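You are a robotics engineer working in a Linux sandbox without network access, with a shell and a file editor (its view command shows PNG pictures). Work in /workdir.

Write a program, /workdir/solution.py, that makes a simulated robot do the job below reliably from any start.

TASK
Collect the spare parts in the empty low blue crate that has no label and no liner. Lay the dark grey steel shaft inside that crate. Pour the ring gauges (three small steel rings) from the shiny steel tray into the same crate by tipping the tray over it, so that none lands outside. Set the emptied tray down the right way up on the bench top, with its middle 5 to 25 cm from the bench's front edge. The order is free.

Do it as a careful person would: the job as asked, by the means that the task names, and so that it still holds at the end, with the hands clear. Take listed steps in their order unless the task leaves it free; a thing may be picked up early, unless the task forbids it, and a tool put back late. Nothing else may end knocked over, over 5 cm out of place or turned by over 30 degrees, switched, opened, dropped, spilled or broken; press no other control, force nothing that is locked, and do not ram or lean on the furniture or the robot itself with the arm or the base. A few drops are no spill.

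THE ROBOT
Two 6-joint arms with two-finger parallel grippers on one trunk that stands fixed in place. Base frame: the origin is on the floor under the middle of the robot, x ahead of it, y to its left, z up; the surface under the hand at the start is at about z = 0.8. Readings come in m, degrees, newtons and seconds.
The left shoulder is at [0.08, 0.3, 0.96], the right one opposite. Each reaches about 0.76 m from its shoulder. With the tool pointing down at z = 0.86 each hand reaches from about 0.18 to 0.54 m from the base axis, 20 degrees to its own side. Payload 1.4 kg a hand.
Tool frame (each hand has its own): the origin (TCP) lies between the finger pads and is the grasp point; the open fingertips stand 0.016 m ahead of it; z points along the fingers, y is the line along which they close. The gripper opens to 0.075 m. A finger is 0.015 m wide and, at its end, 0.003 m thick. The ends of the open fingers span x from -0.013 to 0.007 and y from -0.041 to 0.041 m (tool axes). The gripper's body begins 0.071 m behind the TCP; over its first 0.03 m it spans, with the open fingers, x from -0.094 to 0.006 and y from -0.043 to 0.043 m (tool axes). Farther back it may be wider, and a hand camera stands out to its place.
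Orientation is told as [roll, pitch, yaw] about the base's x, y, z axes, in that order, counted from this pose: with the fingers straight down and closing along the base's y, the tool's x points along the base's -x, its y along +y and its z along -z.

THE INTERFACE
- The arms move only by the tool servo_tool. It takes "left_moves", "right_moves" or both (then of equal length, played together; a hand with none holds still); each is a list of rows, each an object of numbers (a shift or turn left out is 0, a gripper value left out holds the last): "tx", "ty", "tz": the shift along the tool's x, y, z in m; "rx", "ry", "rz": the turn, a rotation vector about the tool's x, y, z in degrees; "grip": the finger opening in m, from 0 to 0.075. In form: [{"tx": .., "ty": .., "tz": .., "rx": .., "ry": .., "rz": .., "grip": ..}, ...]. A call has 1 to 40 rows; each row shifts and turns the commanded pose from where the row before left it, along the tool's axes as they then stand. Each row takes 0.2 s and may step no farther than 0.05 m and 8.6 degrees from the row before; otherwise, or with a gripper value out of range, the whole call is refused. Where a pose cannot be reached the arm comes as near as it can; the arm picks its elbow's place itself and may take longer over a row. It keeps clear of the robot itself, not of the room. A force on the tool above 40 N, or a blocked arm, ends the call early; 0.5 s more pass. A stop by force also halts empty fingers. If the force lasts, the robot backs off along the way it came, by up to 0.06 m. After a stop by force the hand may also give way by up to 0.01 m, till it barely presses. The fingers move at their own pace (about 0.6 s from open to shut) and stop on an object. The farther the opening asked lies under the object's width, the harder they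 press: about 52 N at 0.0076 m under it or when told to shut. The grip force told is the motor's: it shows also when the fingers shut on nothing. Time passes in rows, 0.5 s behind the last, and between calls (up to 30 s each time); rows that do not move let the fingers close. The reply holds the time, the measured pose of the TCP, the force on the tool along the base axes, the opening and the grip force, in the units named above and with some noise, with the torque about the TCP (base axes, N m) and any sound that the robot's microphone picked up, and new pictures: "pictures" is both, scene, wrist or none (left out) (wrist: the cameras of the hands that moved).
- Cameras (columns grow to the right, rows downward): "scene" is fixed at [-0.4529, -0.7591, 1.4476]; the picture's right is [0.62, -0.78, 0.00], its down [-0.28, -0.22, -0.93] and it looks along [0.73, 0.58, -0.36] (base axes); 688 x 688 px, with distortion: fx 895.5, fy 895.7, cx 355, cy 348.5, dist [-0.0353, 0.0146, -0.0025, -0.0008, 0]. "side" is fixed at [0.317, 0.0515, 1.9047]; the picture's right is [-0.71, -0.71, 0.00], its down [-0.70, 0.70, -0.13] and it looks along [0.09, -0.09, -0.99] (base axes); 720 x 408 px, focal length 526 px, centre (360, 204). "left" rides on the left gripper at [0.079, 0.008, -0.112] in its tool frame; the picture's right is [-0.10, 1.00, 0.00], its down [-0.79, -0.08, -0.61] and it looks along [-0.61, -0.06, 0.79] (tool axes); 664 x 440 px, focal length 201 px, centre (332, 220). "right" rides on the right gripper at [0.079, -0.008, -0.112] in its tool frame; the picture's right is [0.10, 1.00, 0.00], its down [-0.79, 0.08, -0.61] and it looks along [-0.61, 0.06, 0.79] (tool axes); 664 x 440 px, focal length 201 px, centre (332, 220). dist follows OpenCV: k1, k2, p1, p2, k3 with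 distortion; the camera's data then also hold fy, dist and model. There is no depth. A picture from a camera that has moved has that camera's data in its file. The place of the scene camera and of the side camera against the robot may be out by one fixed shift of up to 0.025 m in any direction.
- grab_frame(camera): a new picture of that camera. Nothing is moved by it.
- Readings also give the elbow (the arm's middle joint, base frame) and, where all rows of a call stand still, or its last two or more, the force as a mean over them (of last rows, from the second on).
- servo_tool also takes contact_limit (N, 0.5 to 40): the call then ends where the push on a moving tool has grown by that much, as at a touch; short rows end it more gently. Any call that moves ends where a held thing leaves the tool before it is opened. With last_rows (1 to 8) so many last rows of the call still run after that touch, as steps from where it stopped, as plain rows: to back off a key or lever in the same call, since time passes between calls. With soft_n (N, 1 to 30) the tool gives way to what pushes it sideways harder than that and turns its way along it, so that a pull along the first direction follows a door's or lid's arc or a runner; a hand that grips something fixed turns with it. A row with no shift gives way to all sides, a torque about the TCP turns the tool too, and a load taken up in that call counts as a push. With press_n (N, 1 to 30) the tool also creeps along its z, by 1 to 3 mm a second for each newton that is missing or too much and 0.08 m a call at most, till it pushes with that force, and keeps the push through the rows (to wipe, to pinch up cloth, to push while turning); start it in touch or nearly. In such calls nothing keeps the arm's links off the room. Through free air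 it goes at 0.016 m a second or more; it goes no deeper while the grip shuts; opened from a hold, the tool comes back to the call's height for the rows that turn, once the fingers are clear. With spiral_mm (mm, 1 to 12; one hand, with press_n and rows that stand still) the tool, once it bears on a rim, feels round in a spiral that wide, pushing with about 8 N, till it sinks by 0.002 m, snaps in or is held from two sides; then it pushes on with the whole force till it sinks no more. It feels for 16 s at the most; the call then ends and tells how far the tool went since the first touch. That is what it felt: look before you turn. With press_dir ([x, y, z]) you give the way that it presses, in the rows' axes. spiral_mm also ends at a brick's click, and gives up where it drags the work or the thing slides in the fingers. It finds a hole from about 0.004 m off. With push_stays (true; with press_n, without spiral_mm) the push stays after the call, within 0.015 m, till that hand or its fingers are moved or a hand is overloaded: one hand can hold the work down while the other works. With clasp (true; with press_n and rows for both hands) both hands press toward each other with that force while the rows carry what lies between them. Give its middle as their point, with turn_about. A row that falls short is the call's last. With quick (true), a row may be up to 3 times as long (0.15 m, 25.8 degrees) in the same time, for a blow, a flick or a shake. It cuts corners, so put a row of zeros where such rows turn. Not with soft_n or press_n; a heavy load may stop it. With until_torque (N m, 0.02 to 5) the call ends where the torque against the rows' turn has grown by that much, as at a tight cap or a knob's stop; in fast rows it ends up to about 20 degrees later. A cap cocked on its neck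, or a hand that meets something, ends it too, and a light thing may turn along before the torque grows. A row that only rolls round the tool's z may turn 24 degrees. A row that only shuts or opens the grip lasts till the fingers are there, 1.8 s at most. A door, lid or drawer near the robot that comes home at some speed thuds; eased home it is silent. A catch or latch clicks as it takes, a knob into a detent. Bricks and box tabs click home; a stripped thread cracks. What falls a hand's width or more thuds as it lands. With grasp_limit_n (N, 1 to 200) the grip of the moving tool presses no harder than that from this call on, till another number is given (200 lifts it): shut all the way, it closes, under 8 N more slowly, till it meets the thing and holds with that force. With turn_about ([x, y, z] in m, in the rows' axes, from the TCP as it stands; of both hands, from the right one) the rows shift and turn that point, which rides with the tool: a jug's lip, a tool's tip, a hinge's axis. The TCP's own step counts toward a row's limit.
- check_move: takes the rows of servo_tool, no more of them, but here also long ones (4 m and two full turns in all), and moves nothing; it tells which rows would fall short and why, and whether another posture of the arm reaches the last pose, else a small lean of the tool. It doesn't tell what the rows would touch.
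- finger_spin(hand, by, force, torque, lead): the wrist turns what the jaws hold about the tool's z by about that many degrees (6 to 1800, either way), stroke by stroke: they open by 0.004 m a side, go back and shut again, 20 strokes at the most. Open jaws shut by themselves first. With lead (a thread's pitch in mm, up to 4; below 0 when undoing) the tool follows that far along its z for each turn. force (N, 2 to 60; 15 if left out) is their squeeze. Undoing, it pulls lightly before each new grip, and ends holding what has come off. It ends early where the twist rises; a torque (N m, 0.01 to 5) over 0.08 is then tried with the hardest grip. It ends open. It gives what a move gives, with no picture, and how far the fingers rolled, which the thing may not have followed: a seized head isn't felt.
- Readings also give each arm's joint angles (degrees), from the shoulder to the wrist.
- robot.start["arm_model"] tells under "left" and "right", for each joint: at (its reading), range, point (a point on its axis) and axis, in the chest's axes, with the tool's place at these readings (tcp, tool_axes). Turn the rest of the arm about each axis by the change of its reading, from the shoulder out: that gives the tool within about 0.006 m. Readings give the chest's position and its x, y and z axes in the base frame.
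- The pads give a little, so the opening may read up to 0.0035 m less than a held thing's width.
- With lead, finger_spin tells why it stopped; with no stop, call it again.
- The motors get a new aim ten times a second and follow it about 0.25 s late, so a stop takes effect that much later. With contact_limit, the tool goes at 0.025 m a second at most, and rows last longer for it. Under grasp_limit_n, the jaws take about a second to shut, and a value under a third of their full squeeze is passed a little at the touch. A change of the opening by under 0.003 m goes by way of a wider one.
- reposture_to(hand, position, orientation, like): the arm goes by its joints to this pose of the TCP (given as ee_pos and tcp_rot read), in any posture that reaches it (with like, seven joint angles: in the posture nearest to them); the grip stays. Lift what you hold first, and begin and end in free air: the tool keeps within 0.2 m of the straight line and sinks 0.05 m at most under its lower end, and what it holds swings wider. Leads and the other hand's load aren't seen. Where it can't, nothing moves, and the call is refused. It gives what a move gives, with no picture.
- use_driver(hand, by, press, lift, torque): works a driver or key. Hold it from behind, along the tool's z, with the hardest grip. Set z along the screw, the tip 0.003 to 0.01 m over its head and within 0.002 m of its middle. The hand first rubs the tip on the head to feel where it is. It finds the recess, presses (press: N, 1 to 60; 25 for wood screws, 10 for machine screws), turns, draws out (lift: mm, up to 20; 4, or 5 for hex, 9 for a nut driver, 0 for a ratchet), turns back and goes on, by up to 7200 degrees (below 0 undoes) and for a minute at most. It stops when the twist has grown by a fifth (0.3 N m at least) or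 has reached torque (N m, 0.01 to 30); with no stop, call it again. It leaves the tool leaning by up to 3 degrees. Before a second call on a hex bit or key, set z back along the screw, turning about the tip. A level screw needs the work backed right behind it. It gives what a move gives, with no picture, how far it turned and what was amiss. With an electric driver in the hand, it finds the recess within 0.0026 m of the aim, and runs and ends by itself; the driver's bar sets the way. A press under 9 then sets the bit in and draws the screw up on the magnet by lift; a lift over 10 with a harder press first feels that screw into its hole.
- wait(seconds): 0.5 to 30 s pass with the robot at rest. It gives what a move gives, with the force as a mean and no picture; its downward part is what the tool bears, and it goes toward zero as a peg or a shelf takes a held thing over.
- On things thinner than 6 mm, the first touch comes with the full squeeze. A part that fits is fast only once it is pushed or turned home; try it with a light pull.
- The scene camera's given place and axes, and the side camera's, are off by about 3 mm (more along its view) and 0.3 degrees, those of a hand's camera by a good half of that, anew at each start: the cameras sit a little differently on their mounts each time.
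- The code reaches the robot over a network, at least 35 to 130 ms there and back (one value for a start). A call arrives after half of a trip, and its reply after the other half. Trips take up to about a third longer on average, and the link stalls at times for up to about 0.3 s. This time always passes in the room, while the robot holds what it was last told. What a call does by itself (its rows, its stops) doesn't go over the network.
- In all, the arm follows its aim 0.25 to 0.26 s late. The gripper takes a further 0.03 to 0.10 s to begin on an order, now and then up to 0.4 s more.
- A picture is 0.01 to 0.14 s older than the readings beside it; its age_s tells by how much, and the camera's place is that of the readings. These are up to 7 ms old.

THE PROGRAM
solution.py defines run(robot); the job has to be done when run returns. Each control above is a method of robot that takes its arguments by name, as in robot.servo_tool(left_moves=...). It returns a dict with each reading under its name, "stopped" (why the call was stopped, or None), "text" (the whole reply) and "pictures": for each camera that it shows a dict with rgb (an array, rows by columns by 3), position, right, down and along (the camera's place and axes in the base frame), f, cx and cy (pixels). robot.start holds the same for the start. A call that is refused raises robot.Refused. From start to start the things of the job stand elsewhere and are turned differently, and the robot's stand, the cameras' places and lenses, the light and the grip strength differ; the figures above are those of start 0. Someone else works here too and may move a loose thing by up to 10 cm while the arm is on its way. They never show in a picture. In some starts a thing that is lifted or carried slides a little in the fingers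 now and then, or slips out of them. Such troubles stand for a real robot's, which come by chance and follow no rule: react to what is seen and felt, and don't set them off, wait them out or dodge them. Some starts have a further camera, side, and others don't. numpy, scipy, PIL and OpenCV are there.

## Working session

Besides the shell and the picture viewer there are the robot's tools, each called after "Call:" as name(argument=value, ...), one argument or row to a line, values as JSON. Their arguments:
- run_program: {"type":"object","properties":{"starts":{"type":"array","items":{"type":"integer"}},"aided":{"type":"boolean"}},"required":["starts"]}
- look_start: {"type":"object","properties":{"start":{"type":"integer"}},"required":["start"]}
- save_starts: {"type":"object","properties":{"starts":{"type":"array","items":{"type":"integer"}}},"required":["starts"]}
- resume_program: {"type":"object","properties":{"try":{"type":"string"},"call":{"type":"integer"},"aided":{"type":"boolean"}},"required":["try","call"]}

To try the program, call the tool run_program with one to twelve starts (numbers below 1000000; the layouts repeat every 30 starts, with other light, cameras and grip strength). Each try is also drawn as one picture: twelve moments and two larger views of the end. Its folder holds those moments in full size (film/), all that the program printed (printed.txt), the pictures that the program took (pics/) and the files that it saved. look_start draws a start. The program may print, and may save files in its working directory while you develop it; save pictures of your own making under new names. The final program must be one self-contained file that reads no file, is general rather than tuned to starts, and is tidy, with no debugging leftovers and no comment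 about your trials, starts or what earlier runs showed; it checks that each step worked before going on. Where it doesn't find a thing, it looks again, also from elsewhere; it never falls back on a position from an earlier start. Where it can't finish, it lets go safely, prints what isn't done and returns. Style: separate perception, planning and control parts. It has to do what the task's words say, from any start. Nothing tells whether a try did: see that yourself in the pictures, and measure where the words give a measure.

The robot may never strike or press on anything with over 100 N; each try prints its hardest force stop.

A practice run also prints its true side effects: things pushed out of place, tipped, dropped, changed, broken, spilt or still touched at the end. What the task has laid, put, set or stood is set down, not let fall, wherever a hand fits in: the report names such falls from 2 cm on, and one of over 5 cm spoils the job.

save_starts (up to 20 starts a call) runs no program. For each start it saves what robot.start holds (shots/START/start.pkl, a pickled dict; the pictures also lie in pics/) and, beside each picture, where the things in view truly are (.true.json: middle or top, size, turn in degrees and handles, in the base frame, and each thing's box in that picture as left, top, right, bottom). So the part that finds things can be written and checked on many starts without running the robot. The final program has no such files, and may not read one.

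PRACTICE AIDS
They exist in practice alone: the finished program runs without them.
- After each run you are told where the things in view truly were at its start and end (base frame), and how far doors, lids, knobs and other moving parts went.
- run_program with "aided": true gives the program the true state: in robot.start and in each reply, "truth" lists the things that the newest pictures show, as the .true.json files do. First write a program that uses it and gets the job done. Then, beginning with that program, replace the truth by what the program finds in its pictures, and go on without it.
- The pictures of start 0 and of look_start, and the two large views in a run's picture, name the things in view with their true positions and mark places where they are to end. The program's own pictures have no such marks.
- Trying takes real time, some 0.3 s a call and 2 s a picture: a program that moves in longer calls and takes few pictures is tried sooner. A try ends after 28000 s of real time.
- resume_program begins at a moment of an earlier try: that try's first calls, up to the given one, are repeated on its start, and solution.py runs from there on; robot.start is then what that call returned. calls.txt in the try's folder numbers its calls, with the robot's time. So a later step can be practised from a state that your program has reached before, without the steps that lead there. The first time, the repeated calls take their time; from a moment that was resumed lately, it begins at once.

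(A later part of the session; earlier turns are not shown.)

View /workdir/v/a.png

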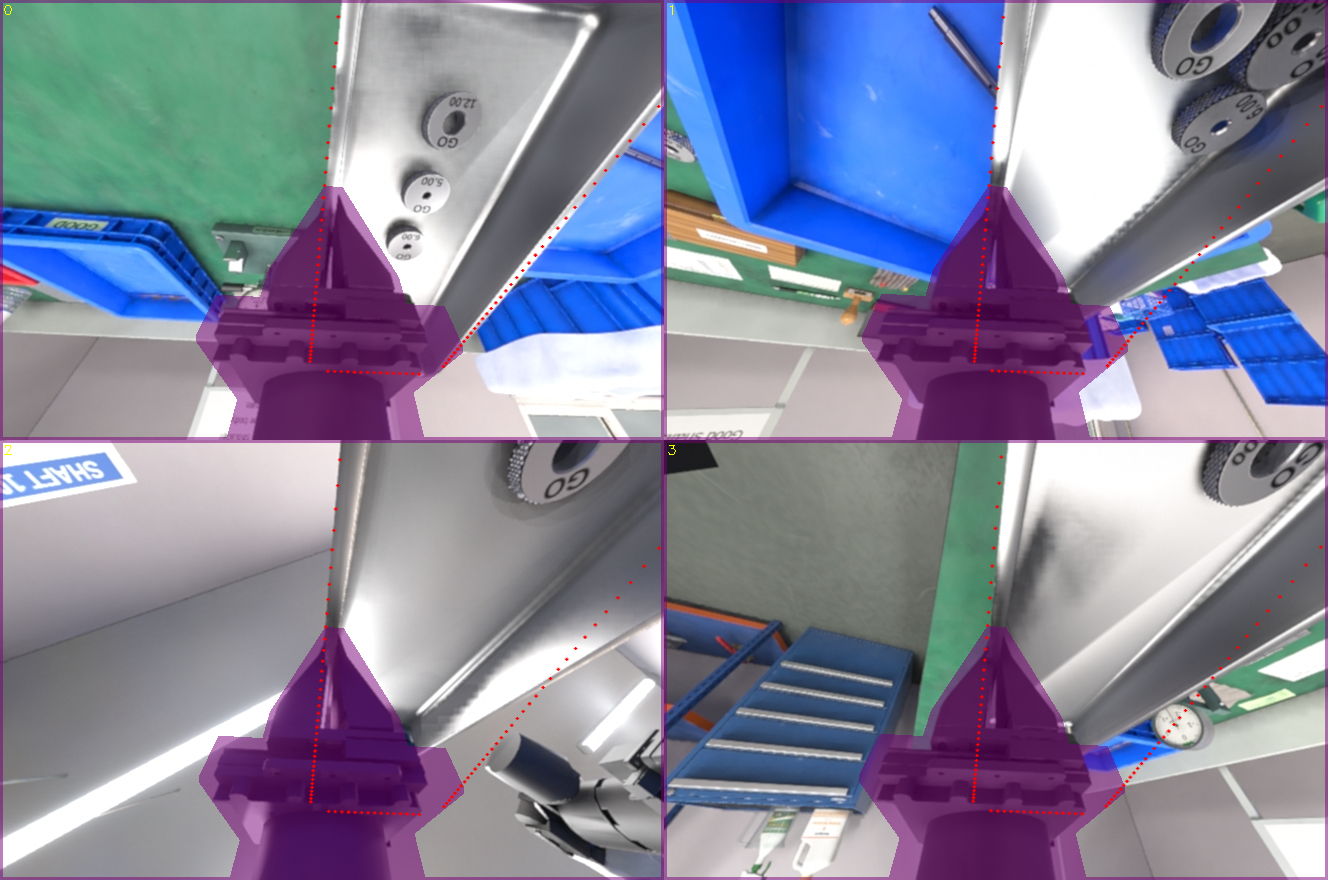

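```bash
cd /workdir && ls && ls runs | tail -20 && wc -l src/*.py && cat build.sh
```

```text
__pycache__
build.sh
dev
mont.py
pics
runs
shots
solution.py
src
start0
tools_list.py
v
007_start77
007_start78
008_start60
008_start62
008_start74
009_start100
009_start101
009_start90
009_start91
009_start92
009_start93
009_start94
009_start95
009_start96
009_start97
009_start98
009_start99
010_start101
011_start101
012_start92
  137 src/a_head.py
  502 src/b_see.py
  257 src/c_plan.py
  159 src/d_ctl.py
  217 src/e_job.py
 1272 total
cd /workdir; if [ "$1" = final ]; then cat src/[a-e]_*.py > solution.py; else cat src/[a-e]_*.py dev/trace.py $1 > solution.py; fi; python3 -m py_compile solution.py
```

```bash
cd /workdir && cat src/a_head.py src/b_see.py
```

```text
"""Lay the dark shaft in the empty blue crate, pour the ring gauges after it and set the tray down.

The file has four parts: geometry and known sizes, perception (the hand cameras), planning (arm
kinematics, grasps and paths) and control (the hands, and the job's steps with their checks).
Lengths are in metres and angles in degrees; poses are in the robot's base frame.
"""
from collections import Counter
from contextlib import suppress
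from dataclasses import dataclass

import cv2
import numpy as np
from scipy.spatial.transform import Rotation

# ======================================================================================
# Geometry and known sizes
# ======================================================================================

X, Y, Z = np.eye(3)
DOWN = np.diag([-1.0, 1.0, -1.0])      # the tool's axes with the fingers straight down
SIDES = {"left": 1, "right": -1}

BENCH_Z = 0.8
CLUTTER_Z = BENCH_Z + 0.22              # other things on the bench are taken to be this tall
CRATE_RIM, CRATE_INNER, CRATE_FOOT = np.array([[0.302, 0.413], [0.259, 0.372], [0.294, 0.405]])
CRATE_HEIGHT, CRATE_FLOOR = 0.075, 0.014
TRAY_RIM, TRAY_WALLS = np.array([[0.309, 0.141], [0.297, 0.127]])
TRAY_HEIGHT, TRAY_FLOOR = 0.045, 0.004
SHAFT_LENGTH, SHAFT_RADIUS = 0.25, 0.005
RING_RADIUS, RING_HEIGHT, RING_COUNT = 0.016, 0.010, 3
FINGER_TIP = 0.016                     # how far the fingertips stand ahead of the TCP


class Setback(Exception):
    """A step did not work or cannot be done; the job looks again and goes on from what it then sees."""


def required(finding, complaint):
    if finding is None:
        raise Setback(complaint)
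    return finding


def turn(axis, degrees=None):
    """Rotation matrix about a unit axis, or from a rotation vector in degrees."""
    vector = np.asarray(axis, float) * (1.0 if degrees is None else degrees)
    return Rotation.from_rotvec(vector, degrees=True).as_matrix()


def turn_vector(matrix):
    return Rotation.from_matrix(matrix).as_rotvec(degrees=True)


def wrap(degrees, period=360.0):
    return (degrees + period / 2) % period - period / 2


def heading(degrees):
    return np.array([np.cos(np.radians(degrees)), np.sin(np.radians(degrees)), 0.0])


@dataclass(frozen=True)
class Pose:
    """A place p and the axes R (as columns) of a tool, a camera or a thing."""
    p: np.ndarray
    R: np.ndarray

    @staticmethod
    def flat(x, y, z, yaw):
        return Pose(np.array([x, y, z], float), turn(Z, yaw))

    def __matmul__(self, other):
        return Pose(self.p + self.R @ other.p, self.R @ other.R)

    def inverse(self):
        return Pose(-self.R.T @ self.p, self.R.T)

    def to_world(self, points):
        return np.asarray(points) @ self.R.T + self.p

    def to_local(self, points):
        return (np.asarray(points) - self.p) @ self.R

    def shifted(self, shift):
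        return Pose(self.p + shift, self.R)

    def blend(self, other, share):
        return Pose(self.p + share * (other.p - self.p),
                    turn(share * turn_vector(other.R @ self.R.T)) @ self.R)

    def facing_like(self, other):
        """The same pose of a thing whose two ends are alike, turned to point the other pose's way."""
        return self if self.R[:, 0] @ other.R[:, 0] > 0 else self @ Pose.flat(0, 0, 0, 180)

    def near(self, other, distance, angle):
        return (np.linalg.norm(self.p - other.p) < distance
                and np.linalg.norm(turn_vector(self.R.T @ other.R)) < angle)

    @property
    def yaw(self):
        return np.degrees(np.arctan2(self.R[1, 0], self.R[0, 0]))


def tool_pose(reply, side):
    """The pose of a hand's TCP as the motors read it."""
    angles = Rotation.from_euler("xyz", reply[side + "_tcp_rot"], degrees=True)
    return Pose(np.array(reply[side + "_ee_pos"], float), angles.as_matrix() @ DOWN)


def bias_pose(bias):
    """Where a hand truly is in its read frame, from a rotation vector and a shift."""
    return Pose(bias[3:], turn(bias[:3]))


def box_corners(xs, ys, zs):
    return np.array([[x, y, z] for x in xs for y in ys for z in zs], float)


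def outside_by(points, size):
    """How far points lie outside a rectangle round the origin, seen from above; negative inside."""
    beyond = abs(points[..., :2]) - np.asarray(size) / 2
    return np.linalg.norm(np.maximum(beyond, 0), axis=-1) + np.minimum(beyond.max(-1), 0)


def outline(size, corner, step=0.01):
    """Points along the straight parts of a rounded rectangle, and their outward normals."""
    points, normals = [], []
    for axis in (0, 1):
        half = size[1 - axis] / 2 - corner
        for sign in (1, -1):
            normal = sign * np.eye(3)[axis]
            for along in np.linspace(-half, half, int(2 * half / step) + 1):
                points.append(normal * size[axis] / 2 + along * np.eye(3)[1 - axis])
                normals.append(normal)
    return np.array(points), np.array(normals)


# ======================================================================================
# Perception
# ======================================================================================

LOOSE, FIXED = [0.1, 0.1, 20.0], [0.003, 0.003, 0.3]      # spreads of a thing's x, y and yaw
NEW_BIAS = [4.0] * 3 + [0.003] * 3                          # spreads of a hand's bias
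KNOWN_BIAS = [1.2] * 3 + [0.003] * 3
HELD_BIAS = [0.5] * 3 + [0.002] * 3


def ramp(value, low, high):
    return np.clip((value - low) / (high - low), 0, 1).astype(np.float32)


class View:
    """A hand camera's picture as colour maps.

    The hand truly lies a little off its reading; bias holds that, and fits refine it.
    """

    def __init__(self, reply, side, bias):
        picture = reply["pictures"][side]
        self.side, self.bias = side, np.array(bias, float)
        self.read = tool_pose(reply, side)
        axes = np.column_stack([picture[k] for k in ("right", "down", "along")])
        camera = Pose(np.array(picture["position"], float), Rotation.from_matrix(axes).as_matrix())
        self.mount = self.read.inverse() @ camera
        self.focal, self.centre = picture["f"], np.array([picture["cx"], picture["cy"]]) - 0.5
        self.rgb = picture["rgb"]
        red, green, blue = cv2.split(cv2.GaussianBlur(self.rgb.astype(np.float32), (0, 0), 0.7))
        self.maps = {
            "blue": ramp((blue - np.maximum(red, 0.8 * green)) / (blue + 15), 0.10, 0.45),
            "green": ramp((green - np.maximum(red, 0.75 * blue)) / (green + 15), 0.06, 0.20),
            "pale": (red + 10) / (green + 10),
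            "grey": ramp((red + 10) / (green + 10), 0.55, 0.95),
            "white": np.minimum(np.minimum(red, green), blue) / 255,
            "shade": np.log(green + 15),
            "free": self._free_of_gripper(reply[side + "_opening"]),
        }

    def _free_of_gripper(self, opening):
        half = opening / 2
        parts = [box_corners((-0.094, 0.006), (-0.043, 0.043), (-0.071, -0.085)),
                 box_corners((-0.07, -0.015), (-0.03, 0.03), (-0.085, -0.15))]
        for sign in (1, -1):
            parts.append(np.vstack([
                box_corners((-0.013, 0.007), (sign * half, sign * (half + 0.003)), (FINGER_TIP,)),
                box_corners((-0.06, 0.008), (sign * half, sign * (half + 0.025)), (-0.06, -0.08))]))
        mask = np.ones(self.rgb.shape[:2], np.uint8)
        for part in parts:
            pixels = self._pixels(self.mount.to_local(part)).round().astype(np.int32)
            cv2.fillConvexPoly(mask, cv2.convexHull(pixels), 0)
        return cv2.erode(mask, np.ones((7, 7), np.uint8), borderValue=0).astype(np.float32)

    def _pixels(self, local):
        depth = local[..., 2:]
        pixels = local[..., :2] / np.maximum(depth, 0.01) * self.focal + self.centre
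        return np.where(depth > 0.01, pixels, -1000.0)

    def camera(self, bias=None):
        return self.read @ bias_pose(self.bias if bias is None else bias) @ self.mount

    def project(self, points, bias=None):
        return self._pixels(self.camera(bias).to_local(points))

    def at_pixels(self, name, pixels):
        grid = np.ascontiguousarray(pixels, np.float32).reshape(len(pixels), -1, 2)
        return cv2.remap(self.maps[name], grid, None, cv2.INTER_LINEAR).reshape(pixels.shape[:-1])

    def sample(self, name, points):
        return self.at_pixels(name, self.project(points))


class Plan:
    """A top view grid over part of the bench; rows run along x and columns along y."""

    def __init__(self, low, high, step):
        self.step = step
        axes = [np.arange(low[k], high[k], step) for k in (0, 1)]
        self.xy = np.stack(np.meshgrid(*axes, indexing="ij"), -1)

    def draw(self, view, name, z):
        return view.sample(name, np.dstack([self.xy, np.full(self.xy.shape[:2], z)]))

    def stencil(self, size, yaw, radius):
        """A turned rectangle of ones in the middle of a square that reaches out to the radius."""
        count = int(radius / self.step) + 1
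        ticks = np.arange(-count, count + 1) * self.step
        local = np.stack(np.meshgrid(ticks, ticks, indexing="ij"), -1) @ turn(Z, yaw)[:2, :2]
        return ramp((np.asarray(size) / 2 - abs(local)).min(-1), -self.step / 2, self.step / 2)

    def peak(self, score):
        index = np.unravel_index(np.argmax(score), score.shape)
        return score[index], self.xy[index]


def mean_under(image, stencil):
    return cv2.filter2D(image, -1, stencil / stencil.sum(), borderType=cv2.BORDER_CONSTANT)


@dataclass
class Edges:
    """Model edges in a thing's frame, across which a colour map falls toward the normal."""
    points: np.ndarray
    normals: np.ndarray
    colour: str
    contrast: float
    reach: float = np.inf              # an edge that has look-alikes is sought only this near


def crate_edges(eye):
    def facing(points, normals):
        return ((eye - points) * normals).sum(1)

    rim, rim_out = outline(CRATE_RIM, 0.035)
    foot, foot_out = outline(CRATE_FOOT, 0.035)
    inner, inner_out = outline(CRATE_INNER, 0.015)
    far, near = facing(rim, rim_out) < 0.01, facing(rim, rim_out) > 0.04
    low, behind = facing(foot, foot_out) > 0.04, facing(inner, inner_out) < 0
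    return [Edges(rim[far] + CRATE_HEIGHT * Z, rim_out[far], "blue", 0.4),
            Edges(foot[low] + 0.009 * Z, foot_out[low], "blue", 0.4),
            Edges(rim[near] + CRATE_HEIGHT * Z, rim_out[near], "shade", 0.2, 8),
            Edges(inner[behind] + CRATE_HEIGHT * Z, -inner_out[behind], "shade", 0.2, 8)]


def tray_edges(_eye):
    rim, outward = outline(TRAY_RIM, 0.02, 0.007)
    return [Edges(rim + TRAY_HEIGHT * Z, outward, "white", 0.2)]


def match_edges(view, pose, edges, reach):
    """Find each model edge point in the picture, within reach pixels across the edge."""
    points = pose.to_world(edges.points)
    pixels = view.project(points)
    tangent = view.project(points + 0.002 * np.cross(edges.normals @ pose.R.T, pose.R[:, 2])) - pixels
    tangent /= np.linalg.norm(tangent, axis=1, keepdims=True) + 1e-9
    across = tangent[:, ::-1] * [1, -1]
    outward = view.project(points + 0.002 * edges.normals @ pose.R.T) - pixels
    across *= np.sign((across * outward).sum(1, keepdims=True))
    offsets = np.arange(-reach - 1.5, reach + 1.6, 0.5)
    line = pixels[:, None] + offsets[:, None] * across[:, None]
    profile = np.mean([view.at_pixels(edges.colour, line + k * tangent[:, None]) for k in (-1.5, 0, 1.5)], 0)
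    free = view.at_pixels("free", line) > 0.99
    fall = (profile[:, :-6] - profile[:, 6:]) * free[:, :-6] * free[:, 6:] / edges.contrast
    offsets = offsets[3:-3]
    best = np.argmax(np.tanh(fall / 2) * (1 - 0.4 * (offsets / reach) ** 2), axis=1)
    strength = np.clip(fall[np.arange(len(best)), best], 0, 1)
    seen = free[:, free.shape[1] // 2]
    return edges.points[seen], (pixels + offsets[best, None] * across)[seen], across[seen], strength[seen]


@dataclass
class Fit:
    """A fitted pose, how many of the thing's edge points were in view, and how many agree."""
    pose: Pose
    seen: int
    agreeing: int

    @property
    def share(self):
        return self.agreeing / max(self.seen, 30)


def fit_thing(views, model, guess, spread, bias_spread, reaches):
    """Fit a thing that stands on the bench, and the views' biases, to the edges in the views.

    The spreads say how far the guess and the biases may be out; reaches are the distances in
    pixels within which the edges are sought, round by round.
    """
    start = np.concatenate([[*guess.p[:2], guess.yaw]] + [view.bias for view in views])
    spreads = np.concatenate([spread] + [bias_spread] * len(views))

    def unpack(state):
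        values = start + state * spreads
        return Pose.flat(values[0], values[1], BENCH_Z, values[2]), values[3:].reshape(-1, 6)

    def misses(state):
        pose, biases = unpack(state)
        return np.concatenate([((views[k].project(pose.to_world(points), biases[k]) - found) * across).sum(1)
                               for k, points, found, across, _ in matches])

    state, pose = np.zeros(len(start)), guess
    for reach in reaches:
        matches = [(k, *match_edges(view, pose, edges, reach)) for k, view in enumerate(views)
                   for edges in model(pose.to_local(view.camera().p)) if len(edges.points) and reach <= edges.reach]
        strength = np.concatenate([match[-1] for match in matches])
        for scale in (reach, reach / 2, reach / 4):
            miss = misses(state)
            slopes = np.column_stack([(misses(state + 1e-3 * unit) - miss) / 1e-3 for unit in np.eye(len(state))])
            weight = (strength / 3 / (1 + (miss / scale) ** 2)) ** 2
            state = state - np.linalg.solve(slopes.T * weight @ slopes + np.eye(len(state)),
                                            slopes.T @ (weight * miss) + state)
        pose, biases = unpack(state)
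        for view, bias in zip(views, biases):
            view.bias = bias
    return Fit(pose, len(strength), int(((abs(misses(state)) < 2) & (strength > 0.4)).sum()))


def best_guesses(plan, score_at, yaws, count):
    """The best few distinct poses under a score map that depends on the yaw."""
    peaks = sorted(((*plan.peak(score_at(yaw)), yaw) for yaw in yaws), key=lambda peak: -peak[0])
    guesses = []
    for _, place, yaw in peaks:
        if all(np.linalg.norm(place - g.p[:2]) > 0.04 or abs(wrap(yaw - g.yaw, 180)) > 20 for g in guesses):
            guesses.append(Pose.flat(*place, BENCH_Z, yaw))
    return guesses[:count]


def crate_is_bare(views, crate):
    """True if the crate's floor and outer walls are blue all over: no liner and no label."""
    floor = box_corners(np.linspace(-0.1, 0.1, 12), np.linspace(-0.15, 0.15, 16), (CRATE_FLOOR,))
    wall, outward = outline(CRATE_FOOT, 0.03)
    for view in views:
        eye = crate.to_local(view.camera().p)
        facing = wall[((eye - wall) * outward).sum(1) > 0.08]
        for points, least in ((floor, 0.75), (facing + 0.04 * Z, 0.85)):
            points = crate.to_world(points)
            if len(points) and (seen := view.sample("free", points) > 0.5).sum() > 10:
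                if (view.sample("blue", points)[seen] > 0.3).mean() < least:
                    return False
    return True


def find_crate(views, bias_spread=NEW_BIAS, least=0.7):
    """The bare low blue crate, or None. As its size is known, it also shows the hands' biases."""
    plan = Plan((0.05, -0.7), (0.95, 0.7), 0.01)
    blue = np.zeros(plan.xy.shape[:2], np.float32)
    for view in views:
        levels = (BENCH_Z, BENCH_Z + CRATE_HEIGHT)
        known = np.min([plan.draw(view, "free", z) for z in levels], 0)
        blue += known * (2 * np.min([plan.draw(view, "blue", z) for z in levels], 0) - 1)
    within_reach = (abs(plan.xy[..., 1]) < 0.35) & (plan.xy[..., 0] < 0.7)

    def score_at(yaw):
        inside, around = (plan.stencil(CRATE_RIM + grow, yaw, 0.33) for grow in (0, 0.1))
        return (mean_under(blue, inside) - mean_under(blue, around - inside)) * within_reach

    before = [view.bias for view in views]
    for guess in best_guesses(plan, score_at, range(-90, 90, 6), 4):
        fit = fit_thing(views, crate_edges, guess, LOOSE, bias_spread, (36, 24, 14, 8, 4, 3))
        if fit.share > least and crate_is_bare(views, fit.pose):
            return fit.pose
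        for view, bias in zip(views, before):
            view.bias = bias
    return None


def confirm_crate(view, crate):
    """Whether the crate shows where it is believed to be; if so, the view's bias is refined."""
    before = view.bias
    fit = fit_thing([view], crate_edges, crate, FIXED, KNOWN_BIAS, (10, 6, 3))
    if fit.share < 0.55 or np.linalg.norm(view.bias[3:]) > 0.015:
        view.bias = before
        return False
    return True


def refind_crate(view, crate):
    """The crate in a view whose bias is known, though an arm may hide part of it; or None."""
    fit = fit_thing([view], crate_edges, crate, LOOSE, HELD_BIAS, (10, 6, 3))
    return fit.pose if fit.share > 0.55 else find_crate([view], HELD_BIAS, 0.55)


def find_tray(view, expected=None):
    """The tray, upright on the bench, by its bright rim round bare steel; or None."""
    middle = 0.25 * SIDES[view.side]
    plan = Plan((0.1, middle - 0.6), (0.85, middle + 0.6), 0.006)
    z = BENCH_Z + TRAY_HEIGHT
    free = plan.draw(view, "free", z)
    bright = (plan.draw(view, "white", z) - 0.45) * free
    steel = (1 - 2 * np.maximum(plan.draw(view, "green", z), plan.draw(view, "blue", z))) * free

    def score_at(yaw):
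        inside, rim, around = (plan.stencil(TRAY_RIM + grow, yaw, 0.2) for grow in (-0.022, 0.002, 0.04))
        return (2 * mean_under(bright, rim - inside) + 0.5 * mean_under(steel, inside)
                - mean_under(np.maximum(bright, 0), around - rim) - 0.3 * mean_under(steel, around - rim))

    def guesses():
        if expected is not None:
            yield [expected]
        for guess in best_guesses(plan, score_at, range(-90, 90, 4), 3):
            yield [guess @ Pose.flat(slide, 0, 0, 0) for slide in np.linspace(-0.06, 0.06, 7)]

    before = view.bias
    for group in guesses():
        fits = []
        for guess in group:
            fits.append(fit_thing([view], tray_edges, guess, LOOSE, HELD_BIAS, (10, 6, 3)))
            view.bias = before
        best = max(fits, key=lambda fit: fit.agreeing - 2 * (fit.seen - fit.agreeing))
        if best.share > 0.8:
            return best.pose
    return None


@dataclass
class BenchEdge:
    """The bench's front edge: a level unit vector into the bench, and the edge's place along it."""
    inward: np.ndarray
    offset: float

    def depth(self, points):
        return np.asarray(points)[..., :2] @ self.inward[:2] - self.offset


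def find_bench_edge(views):
    """The straight line at which the green mat begins, or None."""
    offsets, along = np.arange(0.15, 0.55, 0.004), np.arange(-0.8, 0.55, 0.01)
    best = (0.1, None)
    for angle in np.arange(-20, 20.1, 1.0):
        points = offsets[:, None, None] * heading(angle) + along[:, None] * heading(angle + 90) + BENCH_Z * Z
        rise = 0
        for view in views:
            green, free = view.sample("green", points), view.sample("free", points)
            rise = rise + ((green[4:] - green[:-4]) * free[4:] * free[:-4]).mean(1)
        rise = np.convolve(rise, np.ones(3) / 3, "same")
        if rise.max() > best[0]:
            best = (rise.max(), BenchEdge(heading(angle), offsets[np.argmax(rise) + 2]))
    return best[1]


class Clutter:
    """Where on the bench there is something other than bare mat, the crate and the tray."""

    def __init__(self, views, edge, crate, tray):
        self.plan = Plan((0.1, -0.95), (1.0, 0.95), 0.005)
        bare, seen = np.zeros((2, *self.plan.xy.shape[:2]), bool)
        for view in views:
            hidden = view.maps["free"] < 0.5
            for pose, size, height in ((crate, CRATE_RIM, CRATE_HEIGHT), (tray, TRAY_RIM, TRAY_HEIGHT)):
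                if pose is not None:
                    hidden |= silhouette(view, pose, size + 0.012, height)
            view.maps["open"] = (~hidden).astype(np.float32)
            seen |= self.plan.draw(view, "open", BENCH_Z) > 0.5
            green, pale = self.plan.draw(view, "green", BENCH_Z) > 0.5, self.plan.draw(view, "pale", BENCH_Z)
            if green.any():
                bare |= green & (pale < np.median(pale[green]) + 0.13)
        taken = (seen & ~bare & (edge.depth(self.plan.xy) > 0.015)).astype(np.uint8)
        self.gaps = {}
        for bulky, cells in ((False, 3), (True, 8)):
            kept = cv2.morphologyEx(taken, cv2.MORPH_OPEN, np.ones((cells, cells), np.uint8))
            self.gaps[bulky] = cv2.distanceTransform(1 - kept, cv2.DIST_L2, 5) * self.plan.step

    def distance(self, points, bulky=True):
        """The level distance to the nearest bulky thing, or else to the nearest thing of any size."""
        index = np.round((points[..., :2] - self.plan.xy[0, 0]) / self.plan.step).astype(int)
        index = np.clip(index, 0, np.array(self.plan.xy.shape[:2]) - 1)
        return self.gaps[bulky][index[..., 0], index[..., 1]]


def silhouette(view, pose, size, height):
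    """The pixels that a box standing at the pose covers."""
    around = outline(size, 0, 0.02)[0]
    pixels = view.project(pose.to_world(np.vstack([around, around + height * Z])))
    pixels = pixels[(pixels != -1000).all(1)].round().astype(np.int32)
    mask = np.zeros(view.rgb.shape[:2], np.uint8)
    if len(pixels) > 2:
        cv2.fillConvexPoly(mask, cv2.convexHull(pixels), 1)
    return mask > 0


def find_shaft(view, z, allowed, expected=None):
    """A lone grey bar of the shaft's size, level at height z, on mat or crate; or None.

    allowed tells for points on the bench whether the shaft is sought there.
    """
    middle = 0.175 * SIDES[view.side]
    plan = Plan((0.15, middle - 0.525), (0.8, middle + 0.525), 0.003)
    grey, free = plan.draw(view, "grey", z), plan.draw(view, "free", z) * allowed(plan.xy)
    grey = cv2.blur(grey, (2, 2))

    def score_at(yaw):
        across = heading(yaw + 90)[1::-1] * 0.014 / plan.step
        flanks = [cv2.warpAffine(np.maximum(grey, 1 - free), np.c_[np.eye(2), sign * across], grey.shape[::-1])
                  for sign in (1, -1)]
        ridge = np.maximum(grey * free - np.maximum(*flanks), 0)
        return mean_under(ridge, plan.stencil((0.14, 0.004), yaw, 0.072))

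    for guess in best_guesses(plan, score_at, range(-90, 90, 4), 3):
        shaft = trace_shaft(view, Pose(np.r_[guess.p[:2], z], guess.R), allowed, expected)
        if shaft is not None:
            return shaft
    return None


def trace_shaft(view, line, allowed, expected):
    """Follow a grey bar along a guessed line and place the shaft's middle on it; or None."""
    along, across = np.arange(-0.3, 0.3, 0.002), np.arange(-0.024, 0.0241, 0.001)
    grid = box_corners(along, across, (0,)).reshape(len(along), len(across), 3)
    for width in (8, 5, 3):
        points = line.to_world(grid)
        grey, free = view.sample("grey", points), view.sample("free", points) * allowed(points)
        core = cv2.blur(grey * free, (7, 3))
        flank = cv2.blur(np.maximum(grey, 1 - free), (3, 3))
        middle = np.arange(len(across) // 2 - width, len(across) // 2 + width + 1)
        ridge = core[:, middle] - np.maximum(flank[:, middle - 14], flank[:, middle + 14])
        bar = ridge.max(1) > 0.3
        if bar.sum() < 30:
            return None
        weight = np.maximum(ridge[bar] - 0.7 * ridge[bar].max(1, keepdims=True), 0)
        offset, keep = weight @ across[middle] / weight.sum(1), np.ones(bar.sum())
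        for _ in range(5):
            slope, shift = np.polyfit(along[bar], offset, 1, w=keep)
            keep = 1 / (1 + ((offset - slope * along[bar] - shift) / 0.002) ** 2)
        line = line @ Pose.flat(0, shift, 0, np.degrees(slope))
    core = cv2.blur(np.maximum(grey, 1 - free), (7, 1))[:, len(across) // 2]
    bare = (core < 0.6) & (core - grey[:, [10, -11]].mean(1) < 0.12)
    count = int(SHAFT_LENGTH / 0.002)
    score = np.convolve(bar * 1.0 - bare, np.ones(count), "same")
    if score.max() < 0.35 * count:
        return None
    likely = along[score > score.max() - 2]
    wanted = likely.mean() if expected is None or np.ptp(likely) < 0.02 else line.to_local(expected.p)[0]
    return line @ Pose.flat(np.clip(wanted, likely.min(), likely.max()), 0, 0, 0)


def rings_in_crate(views, crate, shaft):
    """The number of grey discs on the crate's blue floor."""
    plan = Plan(-CRATE_INNER / 2, CRATE_INNER / 2, 0.002)
    points = crate.to_world(np.dstack([plan.xy, np.full(plan.xy.shape[:2], CRATE_FLOOR + 0.008)]))
    clear = True if shaft is None else outside_by(shaft.to_local(points), (SHAFT_LENGTH + 0.02, 0.018)) > 0
    greys = [ramp(view.sample("pale", points), 0.75, 0.95) * view.sample("free", points) for view in views]
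    ticks = np.arange(-8, 9) * plan.step
    disc = (np.hypot(*np.meshgrid(ticks, ticks)) < RING_RADIUS - 0.001).astype(np.float32)
    for count in range(RING_COUNT):
        score, place = plan.peak(np.max([mean_under(grey * clear, disc) for grey in greys], 0))
        if score < 0.36:
            return count
        clear = clear & (np.linalg.norm(plan.xy - place, axis=-1) > RING_RADIUS + 0.005)
    return RING_COUNT


def turn_in_hand(view, held):
    """How far the tray has turned about the fingers' closing axis from its pose held in the tool.

    At the right angle, the edges of the wall opposite the fingers run straight along the model's.
    """
    tool = view.read @ bias_pose(view.bias)
    along, up = np.arange(-0.12, 0.14, 0.004), np.arange(-0.008, 0.06, 0.001)
    wall = box_corners(along, (-np.sign(held.inverse().p[1]) * TRAY_WALLS[1] / 2,), up).reshape(len(along), -1, 3)

    def alignment(angle):
        points = (tool @ Pose(np.zeros(3), turn(Y, angle)) @ held).to_world(wall)
        free = view.sample("free", points) > 0.99
        slope = np.tanh(8 * np.diff(view.sample("shade", points))) * free[:, 1:] * free[:, :-1]
        return (slope.sum(0) ** 2).sum() / max((slope ** 2).sum(), 1) / np.sqrt(free.mean() + 0.1)

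    return max(np.arange(-30.0, 31), key=alignment)


def first(findings):
    return next((finding for finding in findings if finding is not None), None)


def side_of(pose):
    return "left" if pose.p[1] > 0 else "right"


class Scene:
    """What one look round has shown of the bench; further views fill in what is still missing."""

    def __init__(self):
        self.views = []
        self.crate = self.edge = self.clutter = self.tray = self.shaft = None
        self.rings = 0

    def add(self, left, right):
        """Take in a view of each hand, if the two show the crate and the bench's edge."""
        crate = find_crate([left, right])
        edge = crate and (self.edge or find_bench_edge([left, right]))
        if edge is None:
            return
        self.crate, self.edge = crate, edge
        self.views += [left, right]
        self.tray = self.tray or first(find_tray(view) for view in (right, left))
        self.clutter = Clutter(self.views, edge, crate, self.tray)
        self.shaft = self.shaft or first(self.shaft_in(view) for view in (left, right))
        self.rings = rings_in_crate(self.views, crate, self.shaft)

    def shaft_in(self, view, expected=None):
        grounds = ((CRATE_FLOOR, self.in_crate), (0.0, self.on_mat))
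        return first(find_shaft(view, BENCH_Z + ground + SHAFT_RADIUS, allowed, expected) for ground, allowed in grounds)

    def _from_crate(self, points):
        return (points[..., :2] - self.crate.p[:2]) @ self.crate.R[:2, :2]

    def in_crate(self, points, slack=0.0):
        return outside_by(self._from_crate(points), CRATE_INNER) < slack

    def on_mat(self, points):
        return ((self.edge.depth(points) > 0.004) & (outside_by(self._from_crate(points), CRATE_RIM) > -0.015)
                & (self.clutter.distance(points) > 0))

    def crate_gap(self, points, hollow):
        local = self.crate.to_local(points)
        gap = np.maximum(outside_by(local, CRATE_RIM), local[..., 2] - CRATE_HEIGHT)
        return np.maximum(gap, -outside_by(local, CRATE_INNER)) if hollow else gap

    def clutter_gap(self, points):
        return np.maximum(self.clutter.distance(points), points[..., 2] - CLUTTER_Z)
```

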